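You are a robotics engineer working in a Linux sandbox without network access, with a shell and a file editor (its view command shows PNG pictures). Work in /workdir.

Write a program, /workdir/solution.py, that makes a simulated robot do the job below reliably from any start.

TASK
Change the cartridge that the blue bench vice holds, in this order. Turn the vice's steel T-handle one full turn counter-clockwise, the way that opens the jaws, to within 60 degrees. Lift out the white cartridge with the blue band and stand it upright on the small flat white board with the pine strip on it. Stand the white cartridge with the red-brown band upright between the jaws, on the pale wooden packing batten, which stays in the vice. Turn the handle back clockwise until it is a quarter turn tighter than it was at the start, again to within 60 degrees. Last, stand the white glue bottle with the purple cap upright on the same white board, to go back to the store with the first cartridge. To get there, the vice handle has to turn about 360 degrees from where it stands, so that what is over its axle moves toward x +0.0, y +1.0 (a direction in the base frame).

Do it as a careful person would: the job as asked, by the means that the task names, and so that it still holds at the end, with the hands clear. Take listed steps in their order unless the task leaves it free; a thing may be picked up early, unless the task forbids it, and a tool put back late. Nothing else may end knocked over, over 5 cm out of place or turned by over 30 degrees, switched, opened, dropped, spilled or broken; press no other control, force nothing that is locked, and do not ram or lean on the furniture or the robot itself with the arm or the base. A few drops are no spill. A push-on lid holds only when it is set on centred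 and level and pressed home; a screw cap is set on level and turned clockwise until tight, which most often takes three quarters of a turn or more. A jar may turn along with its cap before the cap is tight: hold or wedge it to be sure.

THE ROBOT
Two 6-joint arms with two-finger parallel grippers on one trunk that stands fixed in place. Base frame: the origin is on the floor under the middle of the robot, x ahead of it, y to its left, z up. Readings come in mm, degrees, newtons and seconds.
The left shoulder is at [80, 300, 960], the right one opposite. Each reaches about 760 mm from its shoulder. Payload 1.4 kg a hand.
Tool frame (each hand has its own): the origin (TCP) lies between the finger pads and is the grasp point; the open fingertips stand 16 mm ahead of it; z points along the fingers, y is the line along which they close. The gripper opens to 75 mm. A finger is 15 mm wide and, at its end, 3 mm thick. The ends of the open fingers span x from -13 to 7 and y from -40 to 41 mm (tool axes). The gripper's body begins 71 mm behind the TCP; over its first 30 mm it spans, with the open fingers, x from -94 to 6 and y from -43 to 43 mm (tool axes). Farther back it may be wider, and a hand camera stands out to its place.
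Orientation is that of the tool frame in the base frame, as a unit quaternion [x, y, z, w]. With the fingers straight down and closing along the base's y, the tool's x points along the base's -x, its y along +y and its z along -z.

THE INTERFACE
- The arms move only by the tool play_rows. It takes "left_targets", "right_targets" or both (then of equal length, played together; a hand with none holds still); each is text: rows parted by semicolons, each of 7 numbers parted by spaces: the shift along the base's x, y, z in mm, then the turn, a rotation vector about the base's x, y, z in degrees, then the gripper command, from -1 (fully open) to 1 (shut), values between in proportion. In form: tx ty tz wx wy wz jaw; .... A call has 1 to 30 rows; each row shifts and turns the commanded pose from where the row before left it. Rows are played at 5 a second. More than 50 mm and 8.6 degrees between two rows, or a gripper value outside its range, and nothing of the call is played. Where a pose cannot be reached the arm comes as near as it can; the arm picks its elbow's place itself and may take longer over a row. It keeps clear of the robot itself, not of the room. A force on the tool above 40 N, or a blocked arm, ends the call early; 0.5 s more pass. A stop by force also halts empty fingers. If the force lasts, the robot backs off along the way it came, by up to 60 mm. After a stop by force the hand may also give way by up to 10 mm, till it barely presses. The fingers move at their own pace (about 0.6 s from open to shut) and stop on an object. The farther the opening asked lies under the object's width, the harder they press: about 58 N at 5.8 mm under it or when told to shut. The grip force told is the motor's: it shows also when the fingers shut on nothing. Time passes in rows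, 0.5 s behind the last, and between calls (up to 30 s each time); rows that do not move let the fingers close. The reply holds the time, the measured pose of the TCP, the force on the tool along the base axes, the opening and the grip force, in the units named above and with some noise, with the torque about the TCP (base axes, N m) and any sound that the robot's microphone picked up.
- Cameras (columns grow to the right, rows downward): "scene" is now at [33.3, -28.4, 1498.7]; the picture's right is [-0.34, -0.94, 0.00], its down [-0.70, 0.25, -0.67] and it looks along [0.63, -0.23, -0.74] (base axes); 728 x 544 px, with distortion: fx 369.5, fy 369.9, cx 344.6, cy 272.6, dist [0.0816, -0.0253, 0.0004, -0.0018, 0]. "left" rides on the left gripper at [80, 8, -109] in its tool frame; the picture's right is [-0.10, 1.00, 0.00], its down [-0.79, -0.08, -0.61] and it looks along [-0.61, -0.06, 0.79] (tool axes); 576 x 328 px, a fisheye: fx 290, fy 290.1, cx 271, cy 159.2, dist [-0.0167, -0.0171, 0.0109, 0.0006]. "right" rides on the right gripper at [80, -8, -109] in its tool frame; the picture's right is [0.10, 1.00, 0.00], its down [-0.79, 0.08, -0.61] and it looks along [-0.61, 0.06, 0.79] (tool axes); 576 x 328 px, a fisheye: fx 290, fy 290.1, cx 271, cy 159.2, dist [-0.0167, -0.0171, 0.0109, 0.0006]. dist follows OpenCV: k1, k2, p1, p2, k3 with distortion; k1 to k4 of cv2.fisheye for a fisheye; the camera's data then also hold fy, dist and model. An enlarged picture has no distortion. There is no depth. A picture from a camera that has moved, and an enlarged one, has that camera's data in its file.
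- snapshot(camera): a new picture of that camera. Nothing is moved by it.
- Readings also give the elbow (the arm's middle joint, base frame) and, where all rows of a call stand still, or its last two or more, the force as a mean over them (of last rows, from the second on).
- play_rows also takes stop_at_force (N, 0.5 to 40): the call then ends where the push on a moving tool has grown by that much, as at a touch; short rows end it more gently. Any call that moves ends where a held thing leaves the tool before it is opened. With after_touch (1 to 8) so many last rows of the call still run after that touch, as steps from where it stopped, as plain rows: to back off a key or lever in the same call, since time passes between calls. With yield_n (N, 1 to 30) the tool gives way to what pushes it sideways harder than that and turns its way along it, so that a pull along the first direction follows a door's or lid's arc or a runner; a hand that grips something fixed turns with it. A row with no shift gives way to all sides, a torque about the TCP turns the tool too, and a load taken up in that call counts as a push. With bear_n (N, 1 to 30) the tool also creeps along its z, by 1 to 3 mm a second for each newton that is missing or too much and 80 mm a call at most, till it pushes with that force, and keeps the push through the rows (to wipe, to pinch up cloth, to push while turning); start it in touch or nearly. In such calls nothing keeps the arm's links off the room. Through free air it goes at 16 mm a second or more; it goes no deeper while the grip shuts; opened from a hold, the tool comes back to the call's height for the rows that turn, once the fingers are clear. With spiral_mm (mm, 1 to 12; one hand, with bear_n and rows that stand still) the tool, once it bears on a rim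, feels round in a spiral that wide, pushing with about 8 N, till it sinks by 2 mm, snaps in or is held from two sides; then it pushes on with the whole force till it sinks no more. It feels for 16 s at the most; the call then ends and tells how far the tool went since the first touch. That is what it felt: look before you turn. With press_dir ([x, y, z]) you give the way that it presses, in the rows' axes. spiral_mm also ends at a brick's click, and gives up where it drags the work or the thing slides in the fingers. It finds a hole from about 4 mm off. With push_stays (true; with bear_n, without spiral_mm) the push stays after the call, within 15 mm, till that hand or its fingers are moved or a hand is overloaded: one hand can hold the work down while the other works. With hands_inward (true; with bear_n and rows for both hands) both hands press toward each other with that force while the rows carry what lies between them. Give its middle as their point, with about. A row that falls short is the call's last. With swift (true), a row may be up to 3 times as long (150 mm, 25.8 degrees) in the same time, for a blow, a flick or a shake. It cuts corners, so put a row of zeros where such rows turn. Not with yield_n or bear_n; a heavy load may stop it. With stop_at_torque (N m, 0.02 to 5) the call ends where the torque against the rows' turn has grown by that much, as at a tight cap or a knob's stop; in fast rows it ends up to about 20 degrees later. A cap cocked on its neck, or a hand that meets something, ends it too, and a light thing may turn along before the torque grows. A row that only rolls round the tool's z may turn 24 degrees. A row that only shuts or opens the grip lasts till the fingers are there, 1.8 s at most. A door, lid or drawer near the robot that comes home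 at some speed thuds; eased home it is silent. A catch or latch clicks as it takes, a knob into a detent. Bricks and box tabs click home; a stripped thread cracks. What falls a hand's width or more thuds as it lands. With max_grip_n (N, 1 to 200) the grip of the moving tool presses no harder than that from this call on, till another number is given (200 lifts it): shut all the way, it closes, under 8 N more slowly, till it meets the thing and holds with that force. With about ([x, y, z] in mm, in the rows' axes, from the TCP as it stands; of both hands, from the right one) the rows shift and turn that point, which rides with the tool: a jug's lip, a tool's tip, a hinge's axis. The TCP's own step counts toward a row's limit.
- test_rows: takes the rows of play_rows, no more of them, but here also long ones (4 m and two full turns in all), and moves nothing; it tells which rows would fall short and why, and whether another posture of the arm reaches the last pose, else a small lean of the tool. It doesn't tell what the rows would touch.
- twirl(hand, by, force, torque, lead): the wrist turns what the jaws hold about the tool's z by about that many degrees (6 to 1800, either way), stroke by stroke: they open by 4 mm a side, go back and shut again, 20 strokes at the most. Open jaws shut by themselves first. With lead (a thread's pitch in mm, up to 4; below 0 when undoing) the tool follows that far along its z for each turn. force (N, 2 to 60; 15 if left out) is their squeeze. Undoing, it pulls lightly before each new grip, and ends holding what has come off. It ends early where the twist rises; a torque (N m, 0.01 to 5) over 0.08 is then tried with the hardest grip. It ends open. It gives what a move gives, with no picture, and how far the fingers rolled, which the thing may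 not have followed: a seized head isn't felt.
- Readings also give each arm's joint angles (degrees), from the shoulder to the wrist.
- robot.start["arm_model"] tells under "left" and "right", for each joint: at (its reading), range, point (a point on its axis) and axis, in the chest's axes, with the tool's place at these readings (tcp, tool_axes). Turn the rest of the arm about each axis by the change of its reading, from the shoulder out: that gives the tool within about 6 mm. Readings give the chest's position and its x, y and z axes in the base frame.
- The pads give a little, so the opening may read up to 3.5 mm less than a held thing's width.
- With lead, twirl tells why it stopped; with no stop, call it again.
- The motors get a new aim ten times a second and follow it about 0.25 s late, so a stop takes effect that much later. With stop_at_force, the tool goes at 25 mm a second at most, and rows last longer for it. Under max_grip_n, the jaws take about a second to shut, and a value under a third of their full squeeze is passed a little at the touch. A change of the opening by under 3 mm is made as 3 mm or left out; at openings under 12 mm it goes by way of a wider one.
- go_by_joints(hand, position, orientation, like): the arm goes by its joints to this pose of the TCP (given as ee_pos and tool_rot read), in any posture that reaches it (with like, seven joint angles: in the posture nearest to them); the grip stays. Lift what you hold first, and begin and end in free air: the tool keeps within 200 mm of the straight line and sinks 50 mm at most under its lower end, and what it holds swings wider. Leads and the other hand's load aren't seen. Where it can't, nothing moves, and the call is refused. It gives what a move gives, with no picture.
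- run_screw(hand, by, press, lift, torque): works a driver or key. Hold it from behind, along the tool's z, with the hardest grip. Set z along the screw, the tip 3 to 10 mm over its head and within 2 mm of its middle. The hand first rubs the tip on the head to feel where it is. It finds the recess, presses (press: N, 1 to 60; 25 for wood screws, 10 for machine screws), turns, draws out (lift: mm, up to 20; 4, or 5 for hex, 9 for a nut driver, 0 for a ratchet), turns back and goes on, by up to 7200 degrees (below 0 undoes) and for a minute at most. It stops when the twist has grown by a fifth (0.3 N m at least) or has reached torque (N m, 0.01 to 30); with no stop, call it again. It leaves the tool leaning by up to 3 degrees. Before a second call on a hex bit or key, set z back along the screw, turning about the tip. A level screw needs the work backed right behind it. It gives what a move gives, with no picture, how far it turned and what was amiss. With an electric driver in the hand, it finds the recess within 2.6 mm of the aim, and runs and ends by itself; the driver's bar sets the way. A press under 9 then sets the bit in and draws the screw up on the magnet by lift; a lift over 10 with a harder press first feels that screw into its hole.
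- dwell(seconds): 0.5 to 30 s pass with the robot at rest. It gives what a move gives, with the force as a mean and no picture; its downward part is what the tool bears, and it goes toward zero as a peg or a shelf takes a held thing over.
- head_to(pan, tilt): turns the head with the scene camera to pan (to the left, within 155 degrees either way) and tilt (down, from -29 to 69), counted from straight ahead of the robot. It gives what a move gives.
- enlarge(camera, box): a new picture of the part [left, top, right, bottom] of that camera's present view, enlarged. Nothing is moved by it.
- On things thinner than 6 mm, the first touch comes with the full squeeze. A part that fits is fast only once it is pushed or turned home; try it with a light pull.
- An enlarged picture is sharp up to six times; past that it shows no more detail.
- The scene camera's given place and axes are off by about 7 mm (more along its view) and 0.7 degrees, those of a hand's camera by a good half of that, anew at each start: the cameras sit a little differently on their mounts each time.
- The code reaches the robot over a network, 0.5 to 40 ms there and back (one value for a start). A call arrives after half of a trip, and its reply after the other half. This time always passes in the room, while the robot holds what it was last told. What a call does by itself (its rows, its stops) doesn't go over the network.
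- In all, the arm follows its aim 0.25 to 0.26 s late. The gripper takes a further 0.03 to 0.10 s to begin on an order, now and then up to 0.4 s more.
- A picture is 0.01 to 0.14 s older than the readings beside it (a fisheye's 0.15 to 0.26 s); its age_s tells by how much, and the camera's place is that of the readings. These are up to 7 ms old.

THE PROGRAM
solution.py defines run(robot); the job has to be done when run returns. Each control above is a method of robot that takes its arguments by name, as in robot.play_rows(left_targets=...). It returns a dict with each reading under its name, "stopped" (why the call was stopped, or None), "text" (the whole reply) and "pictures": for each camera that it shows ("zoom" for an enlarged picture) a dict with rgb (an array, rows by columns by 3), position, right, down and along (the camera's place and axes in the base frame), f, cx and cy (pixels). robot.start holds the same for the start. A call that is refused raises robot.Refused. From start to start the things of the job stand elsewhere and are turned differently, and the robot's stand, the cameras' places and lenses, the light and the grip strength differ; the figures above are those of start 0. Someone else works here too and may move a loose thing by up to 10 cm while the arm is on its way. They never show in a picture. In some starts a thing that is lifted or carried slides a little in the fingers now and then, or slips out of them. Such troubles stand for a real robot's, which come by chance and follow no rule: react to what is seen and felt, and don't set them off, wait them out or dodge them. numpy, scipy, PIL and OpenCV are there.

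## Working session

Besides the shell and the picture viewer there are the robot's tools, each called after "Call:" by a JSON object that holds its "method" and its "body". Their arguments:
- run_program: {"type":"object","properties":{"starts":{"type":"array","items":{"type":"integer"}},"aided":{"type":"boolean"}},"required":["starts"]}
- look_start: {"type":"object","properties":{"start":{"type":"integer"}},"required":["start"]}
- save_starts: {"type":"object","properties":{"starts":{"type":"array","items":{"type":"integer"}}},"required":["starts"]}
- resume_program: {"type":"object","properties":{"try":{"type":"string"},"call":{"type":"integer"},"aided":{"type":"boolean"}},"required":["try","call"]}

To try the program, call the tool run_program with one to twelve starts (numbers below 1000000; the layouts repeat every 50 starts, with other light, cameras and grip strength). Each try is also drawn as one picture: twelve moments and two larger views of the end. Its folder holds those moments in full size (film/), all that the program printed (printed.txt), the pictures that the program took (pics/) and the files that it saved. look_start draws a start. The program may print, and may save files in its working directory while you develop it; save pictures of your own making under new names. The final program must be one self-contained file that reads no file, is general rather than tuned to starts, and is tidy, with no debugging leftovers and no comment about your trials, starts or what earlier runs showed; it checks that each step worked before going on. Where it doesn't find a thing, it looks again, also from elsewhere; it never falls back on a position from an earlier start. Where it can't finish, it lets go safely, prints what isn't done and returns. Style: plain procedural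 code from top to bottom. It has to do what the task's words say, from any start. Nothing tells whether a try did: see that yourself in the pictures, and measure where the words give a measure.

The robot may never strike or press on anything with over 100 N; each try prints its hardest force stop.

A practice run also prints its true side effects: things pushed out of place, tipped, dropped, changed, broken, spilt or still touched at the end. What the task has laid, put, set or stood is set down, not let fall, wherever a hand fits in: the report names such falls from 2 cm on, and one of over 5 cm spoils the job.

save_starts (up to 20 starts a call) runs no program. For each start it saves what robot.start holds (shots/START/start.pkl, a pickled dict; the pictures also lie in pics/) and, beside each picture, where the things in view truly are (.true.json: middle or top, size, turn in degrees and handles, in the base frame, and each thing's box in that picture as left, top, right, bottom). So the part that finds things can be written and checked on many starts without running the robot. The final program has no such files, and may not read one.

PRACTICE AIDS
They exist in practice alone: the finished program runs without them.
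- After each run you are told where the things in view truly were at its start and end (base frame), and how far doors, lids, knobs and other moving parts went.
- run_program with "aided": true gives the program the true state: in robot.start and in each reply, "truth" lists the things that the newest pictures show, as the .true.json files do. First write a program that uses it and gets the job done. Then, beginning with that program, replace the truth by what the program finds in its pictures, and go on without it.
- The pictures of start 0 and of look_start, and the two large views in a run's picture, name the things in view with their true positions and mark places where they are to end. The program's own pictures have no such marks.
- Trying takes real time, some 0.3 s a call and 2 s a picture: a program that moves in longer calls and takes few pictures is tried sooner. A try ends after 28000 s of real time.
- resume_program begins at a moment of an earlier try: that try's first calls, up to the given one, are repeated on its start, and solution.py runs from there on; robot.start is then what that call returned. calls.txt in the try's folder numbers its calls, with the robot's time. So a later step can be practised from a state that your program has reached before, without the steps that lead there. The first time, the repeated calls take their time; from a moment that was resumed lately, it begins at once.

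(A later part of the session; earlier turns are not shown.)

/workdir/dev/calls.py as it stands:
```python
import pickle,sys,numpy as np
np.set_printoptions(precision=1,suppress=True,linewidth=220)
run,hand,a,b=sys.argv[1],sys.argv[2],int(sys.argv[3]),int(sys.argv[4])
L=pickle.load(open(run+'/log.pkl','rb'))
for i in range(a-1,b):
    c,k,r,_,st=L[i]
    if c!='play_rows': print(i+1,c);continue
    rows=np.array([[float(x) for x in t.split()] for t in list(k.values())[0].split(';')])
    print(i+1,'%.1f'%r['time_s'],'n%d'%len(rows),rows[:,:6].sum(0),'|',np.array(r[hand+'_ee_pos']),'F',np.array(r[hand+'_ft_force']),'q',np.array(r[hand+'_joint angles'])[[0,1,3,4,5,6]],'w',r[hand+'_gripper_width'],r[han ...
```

```bash
cd /workdir && wc -l parts/*.py && cat parts/70_handle.py parts/80_steps.py
```

```text
  122 parts/10_kin.py
  101 parts/20_plan.py
  139 parts/30_move.py
   79 parts/40_world.py
  151 parts/50_grip.py
  148 parts/60_fit.py
   53 parts/62_models.py
  323 parts/64_look.py
  167 parts/70_handle.py
  264 parts/80_steps.py
 1547 total

# ---------------------------------------------------------------- the handle
# The fingers pinch one knob from both sides of the bar's plane, so that it turns in them like a crank pin.

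KNOB_PINCH = np.array([-7.0, 0.0, -4.0])
KNOB_OPENING, KNOB_BACK_OFF = 50.0, 65.0
ANGLE_STEP, MOST_CRANK_FORCE = 5.0, 24.0
AXIAL_PUSHES = (0.0, 3.0, 6.0)  # N along the screw, to send the soft joints past the robot's own stand


def crank_joints(hand, frame, angles, rot, back_off=0.0):
    return solve_joints(hand, knob_at(frame, angles) - rot @ (KNOB_PINCH + back_off * UP), rot)


def crank_force(frame, angles, force, axial):
    return force * unit(knob_at(frame, angles + 1) - knob_at(frame, angles - 1)) + axial * frame[1][:, 0]


def sent_room(hand, q, force):
    """Room from the robot's own body and the joints' ends in the pose to which the arm is sent to exert a force."""
    led = q + joint_lead(hand, q, KNOB_PINCH, force)
    return np.minimum(clearance(hand, led, [], 22.0), 25 + 2.5 * joint_room(led))


def stroke_room(job, hand, rot, angles):
    """Least room that the hand has on a stroke from each of the knob angles to each later one."""
    offset, force = job["handle error"][hand][:3], np.sign(angles[1] - angles[0]) * (job["crank force"] + 3)
    vice = (job["vice"][0] + offset, job["vice"][1])
    hub, screw = vice[0] + vice[1] @ HUB, vice[1][:, 0]
    blockers = obstacles(job, hand, ("handle",), offset) + [("rod", hub - 4 * screw, hub + 4 * screw, 17.0),
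                                                            ("rod", hub, hub + 100 * screw, 8.0),
                                                            ("rod", hub, knob_at(vice, angles + 180)[:, None], 10.0)]
    q, away = crank_joints(hand, vice, angles, rot), crank_joints(hand, vice, angles, rot, KNOB_BACK_OFF)
    sent = np.max([sent_room(hand, q, crank_force(vice, angles, force, axial)) for axial in AXIAL_PUSHES], 0)
    turning = np.min([clearance(hand, q, blockers, 22.0), 2.5 * joint_room(q), sent + 4], 0)
    leaving = np.min([clearance(hand, q, blockers, KNOB_OPENING) + 4, clearance(hand, away, blockers, KNOB_OPENING),
                      4 * joint_room(away) + 6], 0)
    later = np.triu(np.ones((len(angles), len(angles)), bool))
    return np.minimum(np.minimum.accumulate(np.where(later, turning, np.inf), 1), np.minimum.outer(leaving, leaving))


def plan_stroke(job, remaining, shunned):
    """Hand, lean, orientation, start and end angle of the first of the roomiest strokes that make up the remaining turn.

    Shunned are hands and leans that have just failed."""
    sign, half_turn = np.sign(remaining), int(180 / ANGLE_STEP)
    count = max(int(round(abs(remaining) / ANGLE_STEP)), 1)
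    first = sign * (sign * job["handle"] % ANGLE_STEP - 180)
    angles = first + sign * np.arange(0, 360, ANGLE_STEP)
    phase = int(round(sign * (job["handle"] - first) / ANGLE_STEP))
    stances = [(hand, lean, aim(heading(job["vice"][1][:, 0]) + facing, 90.0 + lean))
               for hand in SIDE for facing in (-90, 90) for lean in range(-72, 73, 8)]
    stances = [stance for stance in stances if joint_room(crank_joints(stance[0], job["vice"], angles, stance[2])).max() > 4]
    rooms = np.array([stroke_room(job, hand, rot, angles) for hand, _, rot in stances]).reshape(-1, len(angles), len(angles))
    costs = np.where(rooms > -2, 60 + 0.6 * np.maximum(28 - rooms, 0) ** 2, np.inf)
    costs += np.reshape([0.4 * abs(lean) + 100 * ((hand, lean) in shunned) for hand, lean, _ in stances], (-1, 1, 1))
    cheapest = costs.min(0, initial=np.inf)
    to_go, best = np.zeros(count + 1), None
    for done in range(count - 1, -1, -1):
        to_go[done], best = min((cheapest[a, b] + to_go[done + b - a], (a, b))
                                for a in range((phase + done) % half_turn, len(angles), half_turn)
                                for b in range(a + 1, min(len(angles), a + count - done + 1)))
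    if np.isinf(to_go[0]):
        raise Trouble("no hand can follow the handle round")
    return *stances[costs[:, best[0], best[1]].argmin()], angles[best[0]], angles[best[1]]


def crank(job, hand, start, end):
    """Carries the pinched knob round from one angle toward another, with as much force as that takes."""
    sign = np.sign(end - start)
    tcp, rot = pose(job, hand)
    frame = (job["vice"][0] + tcp + rot @ KNOB_PINCH - knob_at(job["vice"], start), job["vice"][1])

    def send(begin, goal, force):
        leg = crank_joints(hand, frame, np.linspace(begin, goal, 8), rot)
        forces = [crank_force(frame, goal, sign * force, axial) for axial in AXIAL_PUSHES]
        roomy = max(forces, key=lambda pushed: min(sent_room(hand, leg[-1], pushed)[0], 18))
        return "out of reach" if np.isnan(leg).any() else follow(job, hand, [leg], (14.0, 3.0), roomy)

    job["push"][hand] = (KNOB_PINCH, np.zeros(3))
    sent, now, force, enough, stalls, stopped = start, start, 0.8 * job["crank force"], [], 0, None
    while sign * (end - now) > 4 and stalls < 2 and not stopped:
        goal = now + sign * min(24.0 if enough else 12.0, abs(end - now))
        stopped = send(sent, goal, force)
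        if opening(job, hand) < 8:
            stopped = "the knob has slipped out"
            break
        tcp, held = pose(job, hand)
        arm = (tcp + held @ KNOB_PINCH - frame[0]) @ frame[1] - HUB
        reached = goal + wrap(np.degrees(np.arctan2(arm[1], arm[2])) - goal)
        most = min(np.median(enough) + 14, MOST_CRANK_FORCE) if enough else MOST_CRANK_FORCE
        if sign * (reached - now) > 8:
            enough.append(force)
        stalls = stalls + 1 if sign * (reached - now) < 3 and force >= most else 0
        lead = joint_lead(hand, joints(job, hand), KNOB_PINCH, crank_force(frame, goal, 1.0, 0.0))
        mm_per_newton = 1000 * np.radians(lead) @ (lead * JOINT_SPRING)
        force = np.clip(force + 0.8 * sign * np.radians(goal - reached) * KNOB_RADIUS / mm_per_newton, 0, most)
        job["handle"] += reached - now
        sent, now = goal, reached
        note('   crank',round(goal),round(reached,1),'f',round(force,1),'r',round(np.hypot(arm[1],arm[2]),1),'u',round(arm[0],1),job["push"][hand][1]@frame[1][:,0]) #DEBUG
    if stopped:
        job["push"][hand] = (KNOB_PINCH, np.zeros(3))
    else:
        send(sent, now, 0.0)
    job["crank force"] = np.median(enough) if enough else job["crank force"]
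    return not stopped and not stalls


def pinch_pose(job, angle, rot, error, back_off):
    """The pose by a hand's readings in which it pinches a knob, or stands back from that."""
    knob = knob_at(job["vice"], angle) - SCREW_LEAD * job["handle"] / 360 * job["vice"][1][:, 0]
    rot = spin(error[3:]) @ rot
    return knob + error[:3] - rot @ (KNOB_PINCH + back_off * UP), rot


def stroke(job, hand, rot, start, end):
    """Pinches the knob at one angle and cranks it to another; tells whether that went smoothly."""
    error, thought, smooth = job["handle error"][hand], job["handle"], False
    job["jaw"][hand], job["offset"][hand] = KNOB_OPENING, error[:3]
    ready = pinch_pose(job, start, rot, error, KNOB_BACK_OFF)
    if joint_room(solve_joints(hand, *ready)) < 0:
        ready = pinch_pose(job, start, rot, error * [1, 1, 1, 0, 0, 0], KNOB_BACK_OFF)
    travel(job, hand, solve_joints(hand, *ready), obstacles(job, hand, offset=error[:3]))
    settle_at(job, hand, *ready, 5.0)
    seen = see_by_hand(job, hand, "vice", lambda angle: placed(vice_model(thought + angle), *job["vice"]), error, 1.0)
    if seen is None:
        return False
    error, correction = seen[0], np.clip(seen[1], -8, 8)
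    job["handle error"][hand], job["offset"][hand] = error, error[:3]
    job["handle"], start = thought + correction, start + correction
    move_to(job, hand, *pinch_pose(job, start, rot, error, 0.7 * KNOB_BACK_OFF))
    if not move_to(job, hand, *pinch_pose(job, start, rot, error, 0.0)):
        settle_at(job, hand, *pinch_pose(job, start, rot, error, 0.0), 3.0)
        if 14 < set_jaws(job, hand, 0.0) < 24:
            note('  pinched', opening(job, hand), joints(job, hand)) #DEBUG
            smooth = crank(job, hand, start, end + correction * (abs(end - start) < 15))
        set_jaws(job, hand, KNOB_OPENING)
    tcp, rot = pose(job, hand)
    move_to(job, hand, tcp - KNOB_BACK_OFF * rot[:, 2], rot, force=np.zeros(3))
    return smooth


def turn_handle(job, by):
    """Turns the handle till it is seen at an angle from its start, counted the way that opens the jaws."""
    target, busy, shunned = job["handle at first"] + by, None, []
    for _ in range(40):
        before = job["handle"]
        there = abs(target - before) < (20 if len(shunned) < 2 else 45)
        if there and busy is None:
            return
        if len(shunned) > 4:
            break
        if not there:
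            hand, lean, rot, start, end = plan_stroke(job, target - before, shunned)
            if busy not in (None, hand):
                park(job, busy)
            busy = hand
            note('stroke', hand, lean, start, end, before) #DEBUG
            if stroke(job, hand, rot, start, end):
                shunned = []
                continue
        park(job, busy)
        busy = None
        see_handle(job)
        if not there:
            shunned = shunned + [(hand, lean)] if abs(job["handle"] - before) < 15 else []
    raise Trouble("the handle doesn't get to its angle")

# ---------------------------------------------------------------- moving a thing

def held_foot(job, hand, hold):
    tcp, rot = pose(job, hand)
    return tcp + rot @ hold[0]


def grip(job, hand, name):
    """Shuts the fingers on a standing thing, anew while that turns it straighter between them."""
    width = set_jaws(job, hand, 0.0)
    for _ in range(4):
        if not holds(job, hand, name) or width < LOOSE[name]["widths"][0] + 1.5:
            break
        set_jaws(job, hand, min(width + 12, FULL_OPENING))
        before, width = width, set_jaws(job, hand, 0.0)
        note('  again', before, width) #DEBUG
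        if width > before - 0.5:
            break
    return holds(job, hand, name)


def take(job, name, option):
    """Grips a standing thing, led by the hand's camera; returns the hold, or None if that fails."""
    hand, foot, size = option["hand"], job["foot"][name], LOOSE[name]
    tcp, rot = holding_pose(planned_hold(name, option["pitch"]), foot, option["yaw"])
    out, error = way_out(option["yaw"], option["slope"]), np.zeros(6)
    ready = tcp + out + 20 * UP * (joint_room(solve_joints(hand, tcp + out + 20 * UP, rot)) > 0)
    job["jaw"][hand] = FULL_OPENING
    travel(job, hand, solve_joints(hand, ready, rot), obstacles(job, hand))
    settle_at(job, hand, ready, rot, 6.0)
    if thing_has_moved(job, name):
        return None
    for doubt, share in ((1.0, 0.7), (0.4, 0.0)):
        seen = see_by_hand(job, hand, name, lambda angle: placed(thing_model(name), foot, turn(2, job["bottle yaw"] + angle)),
                           error, doubt)
        if seen is None:
            break
        error = seen[0]
        job["offset"][hand] = error[:3]
        goal = tcp + error[:3] + share * out, spin(error[3:] * [1, 1, 0]) @ rot
        if move_to(job, hand, *goal):
            break
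        settle_at(job, hand, *goal, 3.0)
    else:
        if grip(job, hand, name):
            note('  gripped', opening(job, hand), joints(job, hand), option["yaw"], job["bottle yaw"]) #DEBUG
            now, held = pose(job, hand)
            pinch = held.T @ (foot + error[:3] + size["grip"] * UP - now) * [1, 0, 1]
            return pinch - size["grip"] * held.T @ UP, turn(2, -option["yaw"]) @ held
        set_jaws(job, hand, FULL_OPENING)
    move_to(job, hand, tcp + error[:3] + out, rot)
    return None


def bring(job, hand, hold, foot, yaw, within=3.0):
    """Takes a held thing straight to a place; tells whether it got there."""
    tcp, rot = holding_pose(hold, foot, yaw)
    move_to(job, hand, tcp, rot, SLOW)
    settle_at(job, hand, tcp, rot, within)
    note('   off', held_foot(job, hand, hold) - foot) #DEBUG
    return np.linalg.norm(held_foot(job, hand, hold) - foot) < 12


def lift(job, hand, name, hold, foot, yaw):
    """Takes over the weight of the gripped thing and raises its foot to a place; tells whether it got there."""
    job["push"][hand] = (hold[0] + LOOSE[name]["middle"] * hold[1].T @ UP, job["push"][hand][1])
    leg = straight(hand, pose(job, hand), holding_pose(hold, foot, yaw))
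    if not np.isnan(leg).any():
        follow(job, hand, [np.array([leg[0]] * 6), leg], (14.0, 2.0), LOOSE[name]["weight"] * UP)
    settle_at(job, hand, *holding_pose(hold, foot, yaw), 7.0)
    note('   lifted', held_foot(job, hand, hold) - foot) #DEBUG
    return np.linalg.norm(held_foot(job, hand, hold) - foot) < 15


def lower_until_standing(job, hand, weight, most):
    """Lets the weight of the held thing down on what lies under it, at most so far down; tells whether it came to stand."""
    (point, force), lowest = job["push"][hand], pose(job, hand)[0][2] - most
    for _ in range(7):
        q, height = joints(job, hand), pose(job, hand)[0][2]
        if height < lowest:
            break
        step = -0.6 * weight * UP
        free_fall = height - link_frames(hand, q + joint_lead(hand, q, point, step))[3][0][2]
        force = force + step
        follow(job, hand, [np.array([q] * 6)], (4.0, 1.0), force)
        note('   lower', free_fall, height - pose(job, hand)[0][2], force[2]) #DEBUG
        if force[2] < 0 and height - pose(job, hand)[0][2] < 0.2 * free_fall:
            return True
    return False


def set_down(job, hand, name, hold, feet, yaw, sight):
    """Takes a held thing from feet[-1] down to feet[0]; tells whether it stands there, or else backs out with it.

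    The height at which it touches sets the hand's offset right, along the line of sight if the thing was seen."""
    offset, number = job["offset"][hand], len(feet) - 1
    while number > 0 and bring(job, hand, hold, feet[number] + offset, yaw):
        number -= 1
    for tolerance in (6.0, 9.0, 12.0) if number == 0 else ():
        bring(job, hand, hold, feet[0] + offset + 4 * UP, yaw)
        standing = lower_until_standing(job, hand, LOOSE[name]["weight"], 30.0)
        miss = held_foot(job, hand, hold) - feet[0] - offset
        note('   stands off', miss) #DEBUG
        if standing and np.linalg.norm(miss) < tolerance:
            job["offset"][hand] = offset
            return True
        trusted = standing and (sight is not None or abs(offset[2] + miss[2] - job["offset"][hand][2]) < 13)
        offset = offset + trusted * miss[2] * (UP if sight is None or feet[0][2] < BENCH_TOP else sight)
        lift(job, hand, name, hold, feet[1] + offset, yaw)
        if not trusted:
            break
    for foot in feet[number + 1:]:
        bring(job, hand, hold, foot + offset, yaw)
    return False


def held_yaw(job, hand, hold):
    return heading((pose(job, hand)[1] @ hold[1].T)[:, 0])


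def let_go(job, hand, name, hold, slope):
    """Opens the fingers and draws them back from a thing."""
    yaw = held_yaw(job, hand, hold)
    job["foot"][name] = held_foot(job, hand, hold) - job["offset"][hand]
    job["foot"][name][2] = level_under(job, job["foot"][name])
    job["push"][hand] = (np.zeros(3), np.zeros(3))
    set_jaws(job, hand, FULL_OPENING)
    move_to(job, hand, pose(job, hand)[0] + way_out(yaw, slope), turn(2, yaw) @ hold[1])


def plan_carry(job, hand, name, hold, start, places):
    """Feet, yaw, slope and route for the first of the places to which the held thing can be taken, or None."""
    offset = job["offset"][hand]
    for feet in places:
        merit, yaw, slope = put_stance(job, hand, name, hold, feet, offset)
        if np.isfinite(merit):
            legs = carry_route(hand, name, hold, start + np.append(offset, 0), np.append(feet[-1] + offset, yaw),
                               obstacles(job, hand, (name,), offset))
            if legs is not None:
                return feet, yaw, slope, legs
    return None


def carry(job, name, option, hold):
    """Takes the gripped thing to its goal and lets go of it there; if it won't stand there, where it came from."""
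    hand, pitch, slope, feet = option["hand"], option["pitch"], option["slope"], lift_feet(job["foot"].pop(name))
    home, standing = goal_feet(job, name, SLOT_SPOTS[0]) if name == "blue" else feet, True
    spots = sorted({option["spot"], *GOALS[name]}, key=lambda spot: np.abs(np.subtract(spot, option["spot"])) @ [100, 1])
    start, job["load"] = np.append(feet[-1], option["yaw"]), name
    try:
        for attempt in range(6):
            places = [goal_feet(job, name, spot) for spot in spots if attempt < 4] + [home] * (not standing)
            plan = plan_carry(job, hand, name, hold, start, places)
            if plan is None:
                break
            standing = False
            if not lift(job, hand, name, hold, start[:3] + job["offset"][hand], start[3]):
                continue
            feet, yaw, slope, legs = plan
            note(' carry', name, feet[0], yaw, slope, len(legs)) #DEBUG
            if not follow(job, hand, legs, CALM) and bring(job, hand, hold, feet[-1] + job["offset"][hand], yaw, 5.0):
                hold = see_sag(job, hand, hold, pitch) if name == "bottle" else see_slide(job, hand, name, hold, pitch)
                note('hover', name, hand, hold, held_foot(job, hand, hold)) #DEBUG
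                sight = see_held(job, hand, name, held_foot(job, hand, hold), yaw)
                if feet[0][2] < BOARD_TOP or not board_has_moved(job):
                    standing = set_down(job, hand, name, hold, feet, yaw, sight)
                    if standing:
                        break
                    spots = spots[1:] + spots[:1]
            start = np.append(held_foot(job, hand, hold) - job["offset"][hand], held_yaw(job, hand, hold))
            start[2] = max(start[2], feet[-1][2])
    except Slipped:
        print(f"The {TITLE[name]} has slipped out of the fingers.")
        standing = opening(job, hand) < 8
    job["load"] = None
    if not standing:
        lower_until_standing(job, hand, LOOSE[name]["weight"], 100.0)
    let_go(job, hand, name, hold, slope)


def in_place(job, name):
    """Whether a thing was last seen standing where the job wants it."""
    frame, reach = (job["vice"], (12, 65)) if name == "red" else (job["board"], (88, 138))
    return name in job["foot"] and lies_within(frame, job["foot"][name], reach)


def move_thing(job, name):
    """Moves a thing till it is seen standing at its goal."""
    failed = []
    for _ in range(6):
        survey(job)
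        if name not in job["foot"]:
            raise Trouble(f"the {TITLE[name]} isn't seen standing anywhere")
        if in_place(job, name):
            return
        option = best_option(job, name, failed[1:])[1]
        if option is None:
            raise Trouble(f"no hand can take the {TITLE[name]} to its place")
        note(name, option) #DEBUG
        failed.append((option["hand"], option["pitch"]))
        hold = take(job, name, option)
        if hold is not None:
            carry(job, name, option, hold)
        park(job, option["hand"])
    raise Trouble(f"the {TITLE[name]} doesn't get to its place")


# ---------------------------------------------------------------- the job

def check_places(job, names):
    """Looks at the things once more, and takes back to the board what doesn't stand on it any longer."""
    if not in_place(job, "red"):
        raise Trouble(f"the {TITLE['red']} isn't seen between the jaws")
    for name in names:
        if not in_place(job, name):
            move_thing(job, name)


def withdraw(job, hand):
    """Lets a hand set down and let go of what it holds, and takes it out of the way where there is a clear way."""
    job["load"] = None
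    try:
        if job["jaw"][hand] == 0 and opening(job, hand) > 8:
            if opening(job, hand) > 30:
                lower_until_standing(job, hand, CARTRIDGE["weight"], 100.0)
            job["push"][hand] = (np.zeros(3), np.zeros(3))
            set_jaws(job, hand, FULL_OPENING)
            tcp, rot = pose(job, hand)
            move_to(job, hand, tcp - KNOB_BACK_OFF * rot[:, 2], rot)
        if "board" in job:
            park(job, hand)
    except (Trouble, job["robot"].Refused) as trouble:
        print(f"The {hand} arm stays where it is, as {trouble}.")


STEPS = [("opening the vice by a full turn", turn_handle, 360.0),
         ("standing the blue-band cartridge on the board", move_thing, "blue"),
         ("standing the red-band cartridge between the jaws", move_thing, "red"),
         ("closing the vice a quarter turn tighter than it was", turn_handle, -90.0),
         ("standing the glue bottle on the board", move_thing, "bottle"),
         ("making sure that all still stands in its place", check_places, ("blue", "bottle"))]


def run(robot):
    job = {"robot": robot, "reading": robot.start, "foot": {}, "load": None, "bottle yaw": 0.0, "crank force": 7.0,
           "middle": turn(2, robot.start["head pan, tilt"][0]) @ [550.0, 0.0, 900.0],
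           "jaw": {hand: FULL_OPENING for hand in SIDE}, "push": {hand: (np.zeros(3), np.zeros(3)) for hand in SIDE},
           "offset": {hand: np.zeros(3) for hand in SIDE}, "handle error": {hand: np.zeros(6) for hand in SIDE}}
    job["mount"] = {"scene": np.zeros(3), **{hand: see_mount(job, hand) for hand in SIDE}}
    left_to_do = list(STEPS)
    try:
        clear_arms(job)
        find_vice(job)
        survey(job)
        find_handle(job)
        while left_to_do:
            _, step, argument = left_to_do[0]
            step(job, argument)
            left_to_do.pop(0)
    except (Trouble, robot.Refused) as trouble:
        print(f"Stopped, as {trouble}. Not done: {', '.join(title for title, _, _ in left_to_do)}.")
        for hand in SIDE:
            withdraw(job, hand)
```

```bash
cd /workdir && cat runs/016_start19/notes.txt | cut -c1-260 | head -150
```

```text
8 stands blue [655.8 -21.3 823. ] [16.6 -2.   0.9] 0.57 True
10 vice [689.7 -39.1  -4.4  45.1] 0.66
14 board [773.3 125.2  44.7] [769.5 124.6  44.8] 0.61
16 stands blue [672.5 -23.2 823. ] [ 5.4 -0.3 -2.8] 0.63 True
20 stands red [481.6 322.9 860. ] [14.7 11.2  8. ] 0.57 True
24 stands bottle [535.4 198.4 860. ] [  2.8   1.1 125.3] 0.56 True
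26 handle 0.00 [-0.5  0.1 -0.8 -0.4] 0.59
26 stroke right -24 -0.38 94.62 -0.38
28 hand right vice [-3.5  9.1  3.2  1.  -2.   1.5  0.1] 0.60 False
33   pinched 18.40 [ 18.8  50.1  61.2  54.7 -20.7  59.9]
34    crank 12 6.00 f 6.60 r 81.50 u 1.90 0.00
35    crank 18 13.80 f 7.40 r 81.80 u 1.90 -0.00
36    crank 26 26.90 f 7.20 r 82.50 u 1.60 -0.00
37    crank 51 51.80 f 7.00 r 84.10 u 0.80 -0.00
38    crank 76 77.90 f 6.40 r 84.60 u 0.40 0.00
39    crank 95 95.10 f 6.30 r 82.30 u -0.70 0.00
42 stroke right -24 -84.92 95.08 95.08
45 hand right vice [-5.7  9.3  6.  -0.1 -2.5  0.2  1. ] 0.51 False
48   pinched 19.20 [ 11.2  65.6  48.1  49.7 -20.3  53.7]
49    crank -72 -79.90 f 8.00 r 80.20 u 2.40 0.00
50    crank -68 -76.00 f 10.50 r 80.10 u 2.80 -0.00
51    crank -64 -64.10 f 10.60 r 81.00 u 3.40 -0.00
52    crank -40 -40.70 f 10.80 r 80.50 u 3.40 0.00
53    crank -17 -12.60 f 9.80 r 83.30 u 2.00 -0.00
54    crank 11 15.10 f 9.10 r 87.40 u 1.50 0.00
55    crank 39 50.70 f 6.90 r 93.50 u 0.40 -0.00
56    crank 75 77.60 f 6.10 r 92.60 u -1.10 0.00
57    crank 95 96.70 f 5.50 r 92.70 u -1.40 0.00
60 stroke right -24 -83.26 1.74 276.74
63 hand right vice [-5.8  9.8  5.8 -0.2 -2.2  0.2  2.2] 0.53 False
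66   pinched 19.20 [ 11.2  65.4  47.7  50.7 -20.3  53.5]
67    crank -69 -74.30 f 9.40 r 80.10 u 2.50 0.00
68    crank -62 -64.20 f 10.10 r 80.30 u 3.00 -0.00
69    crank -40 -37.80 f 9.30 r 81.30 u 2.20 0.00
70    crank -14 -12.30 f 9.00 r 83.00 u 1.40 -0.00
71    crank 2 2.00 f 9.00 r 84.70 u 1.60 0.00
77 handle 361.96 [ -0.3  -0.1  -0.3 353.3] 0.60
79 board [769.5 124.6  44.8] [769.6 125.1  44.8] 0.67
81 stands blue [677.9 -23.6 823. ] [-0.1  0.   5.6] 0.63 True
83 stands red [496.3 334.1 860. ] [ 0.1 -0.1  9. ] 0.57 True
85 stands bottle [538.2 199.6 860. ] [  0.2   0.1 124.2] 0.55 True
85 blue {'merit': np.float64(33.305604583758374), 'hand': 'left', 'pitch': 0.0, 'yaw': np.float64(-35.14476541646651), 'slope': 0, 'spot': (-1, 0)}
89 stands blue [677.7 -23.6 823. ] [-0.2 -0.3  4.8] 0.50 True
90 hand left blue [-5.2  2.7  4.2 -2.   1.1 -0.5 -0.4] 0.61 True
92 hand left blue [-6.4  2.9  4.  -2.4  2.2 -0.7  3.1] 0.59 True
94   gripped 45.80 [-25.4  51.7  71.5 -32.6  -9.9  -3.3] -35.14 124.20
96    lifted [ 1.1 -1.8  4.1]
96  carry blue [725.6  81.4 877. ] -3.12 1 1
98    off [-1.   0.1  1.2]
99 slide blue [ 1.6  0.3  1.   0.7 -0.7] 0.62
99 hover blue left (array([164.7,  10.4,  -8.9]), array([[-0. ,  0. ,  1. ],
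       [-0.1,  1. , -0. ],
       [-1. , -0.1, -0. ]])) [720.4  84.4 929. ]
101 held left blue [-6.4  2.9  4. ] [-4.5  5.6  7.5 -0.  -3. ] 0.55
103 board [769.6 125.1  44.8] [769.4 124.7  44.9] 0.59
106    off [ 0.8  0.1 -0.7]
108    off [ 0.4 -0.  -0.6]
109    lower 32.41 5.80 1.60
110    lower 32.90 1.30 -0.80
110    stands off [-1.7  1.3 -3.5]
116 board [769.6 125.1  44.8] [769.4 124.7  44.9] 0.66
118 stands blue [723.8  82.8 877. ] [2.2 1.4 7. ] 0.58 True
120 stands red [496.3 334.1 860. ] [-0.1 -0.2  6.9] 0.58 True
122 stands bottle [538.4 199.7 860. ] [  0.1  -0.  126.2] 0.54 True
124 board [769.4 124.7  44.9] [769.6 124.9  44.8] 0.65
126 stands blue [726.   84.2 877. ] [ 0.3 -0.   5.8] 0.58 True
128 stands red [496.3 333.8 860. ] [0.1 0.1 9.1] 0.57 True
130 stands bottle [538.5 199.6 860. ] [ -0.1  -0.  125.3] 0.55 True
130 red {'merit': np.float64(43.685287626550746), 'hand': 'left', 'pitch': 8.0, 'yaw': np.float64(4.447954008756935), 'slope': 8, 'spot': (0, 12)}
135 stands red [496.4 333.9 860. ] [ 0.2  0.1 13.2] 0.37 False
136 hand left red [ 1.3  0.2 -0.7 -3.2 -3.9  1.3 -2.6] 0.47 True
139 hand left red [ 1.3  0.8  1.7 -2.4 -3.5  1.2  0.5] 0.47 True
142   gripped 45.20 [  5.   -4.3 140.3 -41.3  -0.6  -2.6] 4.45 125.32
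143    lifted [ 1.   1.1 -5.8]
143  carry red [680.5 -31.3 823. ] -27.99 5 2
145    off [ 2.5 -1.5  0.6]
146 slide red [-5.   0.5  1.4  0.3  1.9] 0.59
146 hover red left (array([164.3,   7.9,  -2.9]), array([[-0.1, -0. ,  1. ],
       [-0. ,  1. , -0. ],
       [-1. , -0. , -0.1]])) [594.7  50.6 902.2]
148 held left red [1.3 0.8 1.7] [ 4.4  3.3 -0.1 -0.3  3.6] 0.56
149    off [-0.9  0.5  0.4]
151    off [ 0.6  0.7 -0.8]
152    off [-1.5  3.  -0.8]
153    off [-0.8 -2.2 -1.6]
158    off [-0.6  0.1 -6.9]
163    off [ 1.3 -2.1  4.3]
164    lower 34.22 1.60 1.60
165    lower 34.12 1.50 -0.80
165    stands off [-0.1 -1.2  5.3]
171 board [769.6 124.9  44.8] [769.5 124.9  44.9] 0.65
173 stands blue [726.3  84.1 877. ] [-0.4 -0.   3.3] 0.58 True
175 stands red [680.4 -32.5 823. ] [ 5.6  0.5 -3.3] 0.54 True
177 stands bottle [538.4 199.6 860. ] [ -0.1   0.2 126. ] 0.55 True
177 stroke right -24 -6.67 -86.67 353.33
180 hand right vice [-3.9  9.6  4.   0.8 -2.   1.3 -1. ] 0.61 False
184   pinched 18.40 [ 17.4  50.8  60.2  54.8 -20.4  58.9]
185    crank -20 -22.70 f 6.80 r 83.60 u -1.30 0.00
186    crank -47 -48.10 f 6.30 r 84.20 u -0.90 -0.00
187    crank -72 -70.10 f 6.90 r 83.90 u -0.10 0.00
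188    crank -87 -87.90 f 6.60 r 83.90 u 0.40 -0.00
191 stroke right -24 92.09 -82.91 272.09
193 hand right vice [-4.5 12.8  4.5  1.5 -1.3  1.4  5.1] 0.60 False
200   pinched 18.40 [ 27.8  51.   80.6  38.8 -22.1  69.9]
201    crank 85 89.10 f 6.70 r 81.20 u 0.40 0.00
202    crank 65 67.50 f 7.20 r 80.10 u -0.30 0.00
203    crank 44 41.40 f 6.80 r 80.40 u -0.70 0.00
204    crank 17 11.90 f 5.80 r 82.50 u -1.30 -0.00
205    crank -12 -7.50 f 6.90 r 82.50 u -1.70 0.00
206    crank -31 -29.20 f 7.50 r 83.30 u -1.70 -0.00
207    crank -53 -50.70 f 8.30 r 83.70 u -1.10 -0.00
208    crank -75 -72.50 f 8.90 r 84.60 u -0.30 0.00
209    crank -83 -81.40 f 9.30 r 84.40 u 0.50 -0.00
212 stroke right -24 98.56 -91.44 98.56
214 hand right vice [-4.9 12.   4.9  1.7 -0.9  1.6  6.3] 0.60 False
218   pinched 18.40 [ 27.6  53.1  80.1  37.4 -21.5  69.1]
219    crank 93 102.40 f 8.70 r 82.60 u 1.30 0.00
220    crank 90 95.50 f 10.40 r 82.50 u 1.50 0.00
221    crank 83 86.40 f 11.20 r 80.50 u 0.50 0.00
222    crank 62 58.70 f 10.40 r 79.90 u 0.20 0.00
223 STOP stopped in row 3 (right hand): the force on the tool passed its limit at 40 N (the readings are from after the stop); the commanded pose is now the measured one
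229 handle 58.68 [ -3.5  -4.5  -1.8 -35.8] 0.59
229 stroke right -24 -35.85 -80.85 144.15
232 hand right vice [-3.2  9.4  1.2  0.6 -2.9  1.   1.2] 0.46 False
236   pinched 18.40 [ 14.1  56.   54.8  53.8 -20.8  55.6]
237    crank -47 -53.20 f 6.40 r 82.30 u -0.80 0.00
238    crank -77 -79.00 f 5.90 r 80.20 u 0.10 0.00
241 stroke right -24 100.96 -89.04 100.96
244 hand right vice [-8.3 12.7  7.   1.5 -0.7  0.9  1.4] 0.52 False
248   pinched 19.20 [ 27.8  52.1  80.   39.7 -21.8  70.5]
249    crank 90 98.80 f 8.90 r 81.80 u 1.20 0.00
250    crank 87 91.90 f 10.50 r 80.40 u 1.00 -0.00
251    crank 80 81.10 f 10.80 r 80.30 u 0.60 -0.00
252    crank 57 56.10 f 10.60 r 79.40 u 0.10 -0.00
253    crank 32 19.70 f 8.40 r 81.50 u -0.30 0.00
254    crank -4 -10.30 f 7.20 r 83.00 u -1.00 0.00
255    crank -34 -35.50 f 6.80 r 84.10 u -0.40 0.00
256    crank -59 -59.30 f 6.90 r 85.30 u 0.60 -0.00
257    crank -83 -84.00 f 6.70 r 84.70 u 1.20 0.00
258    crank -89 -89.10 f 6.70 r 83.80 u 1.60 0.00
264 handle -89.09 [ -3.1  -3.4  -1.7 -87.6] 0.53
266 board [769.5 124.9  44.9] [769.5 124.7  44.6] 0.66
268 stands blue [725.9  84.1 877. ] [ 0.5 -0.1  5.4] 0.57 True
270 stands red [686.  -31.9 823. ] [-0.3 -0.9 -2.9] 0.63 True
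272 stands bottle [538.3 199.8 860. ] [  0.1  -0.4 124. ] 0.54 True
272 bottle {'merit': np.float64(42.48453063726461), 'hand': 'left', 'pitch': 34.0, 'yaw': np.float64(-49.37277297627378), 'slope': 34, 'spot': (-1, 105)}
275 stands bottle [538.4 199.4 860. ] [ -0.1   0.3 123.8] 0.56 True
276 hand left bottle [ 0.6 -4.4  3.4  0.6  2.4  0.5 -0.9] 0.64 True
280 hand left bottle [-0.1 -3.8  2.8  0.4  2.1  0.2  3.5] 0.57 True
283   gripped 39.60 [ -2.3  22.3 100.9  13.5 -37.   31.1] -49.37 124.00
```

```bash
cd /workdir && python3 dev/calls.py runs/016_start19 right 216 229; ls runs/016_start19 runs/016_start19/film; sed -n 215,232p runs/016_start19/calls.txt | cut -c1-400; cat runs/016_start19/printed.txt | tail -5
```

```text
216 379.8 n5 [ 10.7 -14.6 -55.7  -0.7   1.8   0.3] | [ 490.2 -100.8  750.4] F [-5.3 -2.4  0.9] q [ 27.7  53.1  80.4  37.5 112.   69.6] w 49.6 0.1  []
217 380.9 n3 [ 2.3  0.6  3.2  0.5 -0.4  0.1] | [492.4 -98.9 752.1] F [4.1 2.6 0.3] q [ 27.6  53.   80.1  37.2 111.4  69.1] w 49.6 0.1  []
218 382.2 n3 [0. 0. 0. 0. 0. 0.] | [ 491.9 -100.1  751.8] F [0.1 0.5 0.1] q [ 27.6  53.1  80.1  37.4 111.5  69.1] w 18.4 55.5  []
219 383.9 n6 [11.4  7.7 36.2  1.1 -3.3 -0.1] | [491.8 -98.2 755.1] F [ 2.6  0.1 -8.4] q [ 27.7  52.7  79.9  37.9 111.4  69.2] w 18.4 54.7  []
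220 385.3 n4 [ 8.8  1.8 15.9  0.4 -2.3 -0.2] | [490.9 -96.9 765. ] F [ 1.5  0.7 -8.4] q [ 27.7  51.7  79.4  39.6 110.9  69.4] w 18.4 54.8  []
221 386.6 n4 [ 8.8 -4.4 18.  -0.4 -2.1 -0.8] | [491.5 -98.9 777.9] F [-1.9  0.  -9.2] q [ 27.5  50.4  78.5  41.9 110.9  69.6] w 18.4 54.7  []
222 388.3 n6 [ 20.  -24.2  34.8  -2.2  -3.3  -2.4] | [ 499.9 -107.7  814.3] F [-3.   4.2 -5.4] q [ 26.4  47.   76.   46.5 111.7  68.3] w 18.4 54.8  []
223 389.4 n6 [ 21.6 -36.5  20.7  -2.5  -0.5  -2. ] | [ 493.4 -107.4  812.9] F [ 4.2  1.8 -0.5] q [ 26.   47.9  74.3  49.5 109.4  67.9] w 0.0 42.2 stopped in row 3 (right hand): the force on the tool passed  []
224 390.9 n3 [0. 0. 0. 0. 0. 0.] | [ 494.9 -107.8  812.3] F [ 1.7  0.8 -0.3] q [ 25.9  47.9  74.4  49.1 109.6  67.9] w 49.6 0.1  []
225 392.6 n6 [-17.7  15.6  60.6   0.    0.    0. ] | [476.7 -94.2 867.5] F [ 0.7 -0.7 -2.4] q [ 28.5  43.3  69.6  60.3 110.1  70.4] w 49.6 0.1  []
226 399.3 n30 [-552.3 -622.7  163.9   -8.8    1.1  -66.8] | [ -75.  -718.3 1039.5] F [-0.6 -4.7  0.2] q [-108.5   12.3   82.9   46.6   88.5    0.3] w 49.6 0.1  []
227 400.0 n1 [0. 0. 0. 0. 0. 0.] | [ -74.7 -718.  1039.7] F [-1.9 -3.4  1.7] q [-108.4   12.2   83.    46.6   88.6    0.3] w 49.6 0.0  []
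228 head_to
229 enlarge
runs/016_start19:
calls.txt
film
film.png
log.pkl
notes.pkl
notes.txt
pics
printed.txt
solution.py

runs/016_start19/film:
00_0s.png
01_26s.png
02_47s.png
03_77s.png
04_100s.png
05_126s.png
06_170s.png
07_217s.png
08_270s.png
09_361s.png
10_444s.png
11_522s.png
215 378.3 s play_rows
216 379.8 s play_rows
217 380.9 s play_rows
218 382.2 s play_rows
219 383.9 s play_rows
220 385.3 s play_rows
221 386.6 s play_rows
222 388.3 s play_rows
223 389.4 s play_rows
224 390.9 s play_rows
225 392.6 s play_rows
226 399.3 s play_rows
227 400.0 s play_rows
228 401.4 s head_to
229 401.4 s enlarge
230 411.6 s play_rows
231 412.7 s play_rows
232 412.7 s snapshot
```

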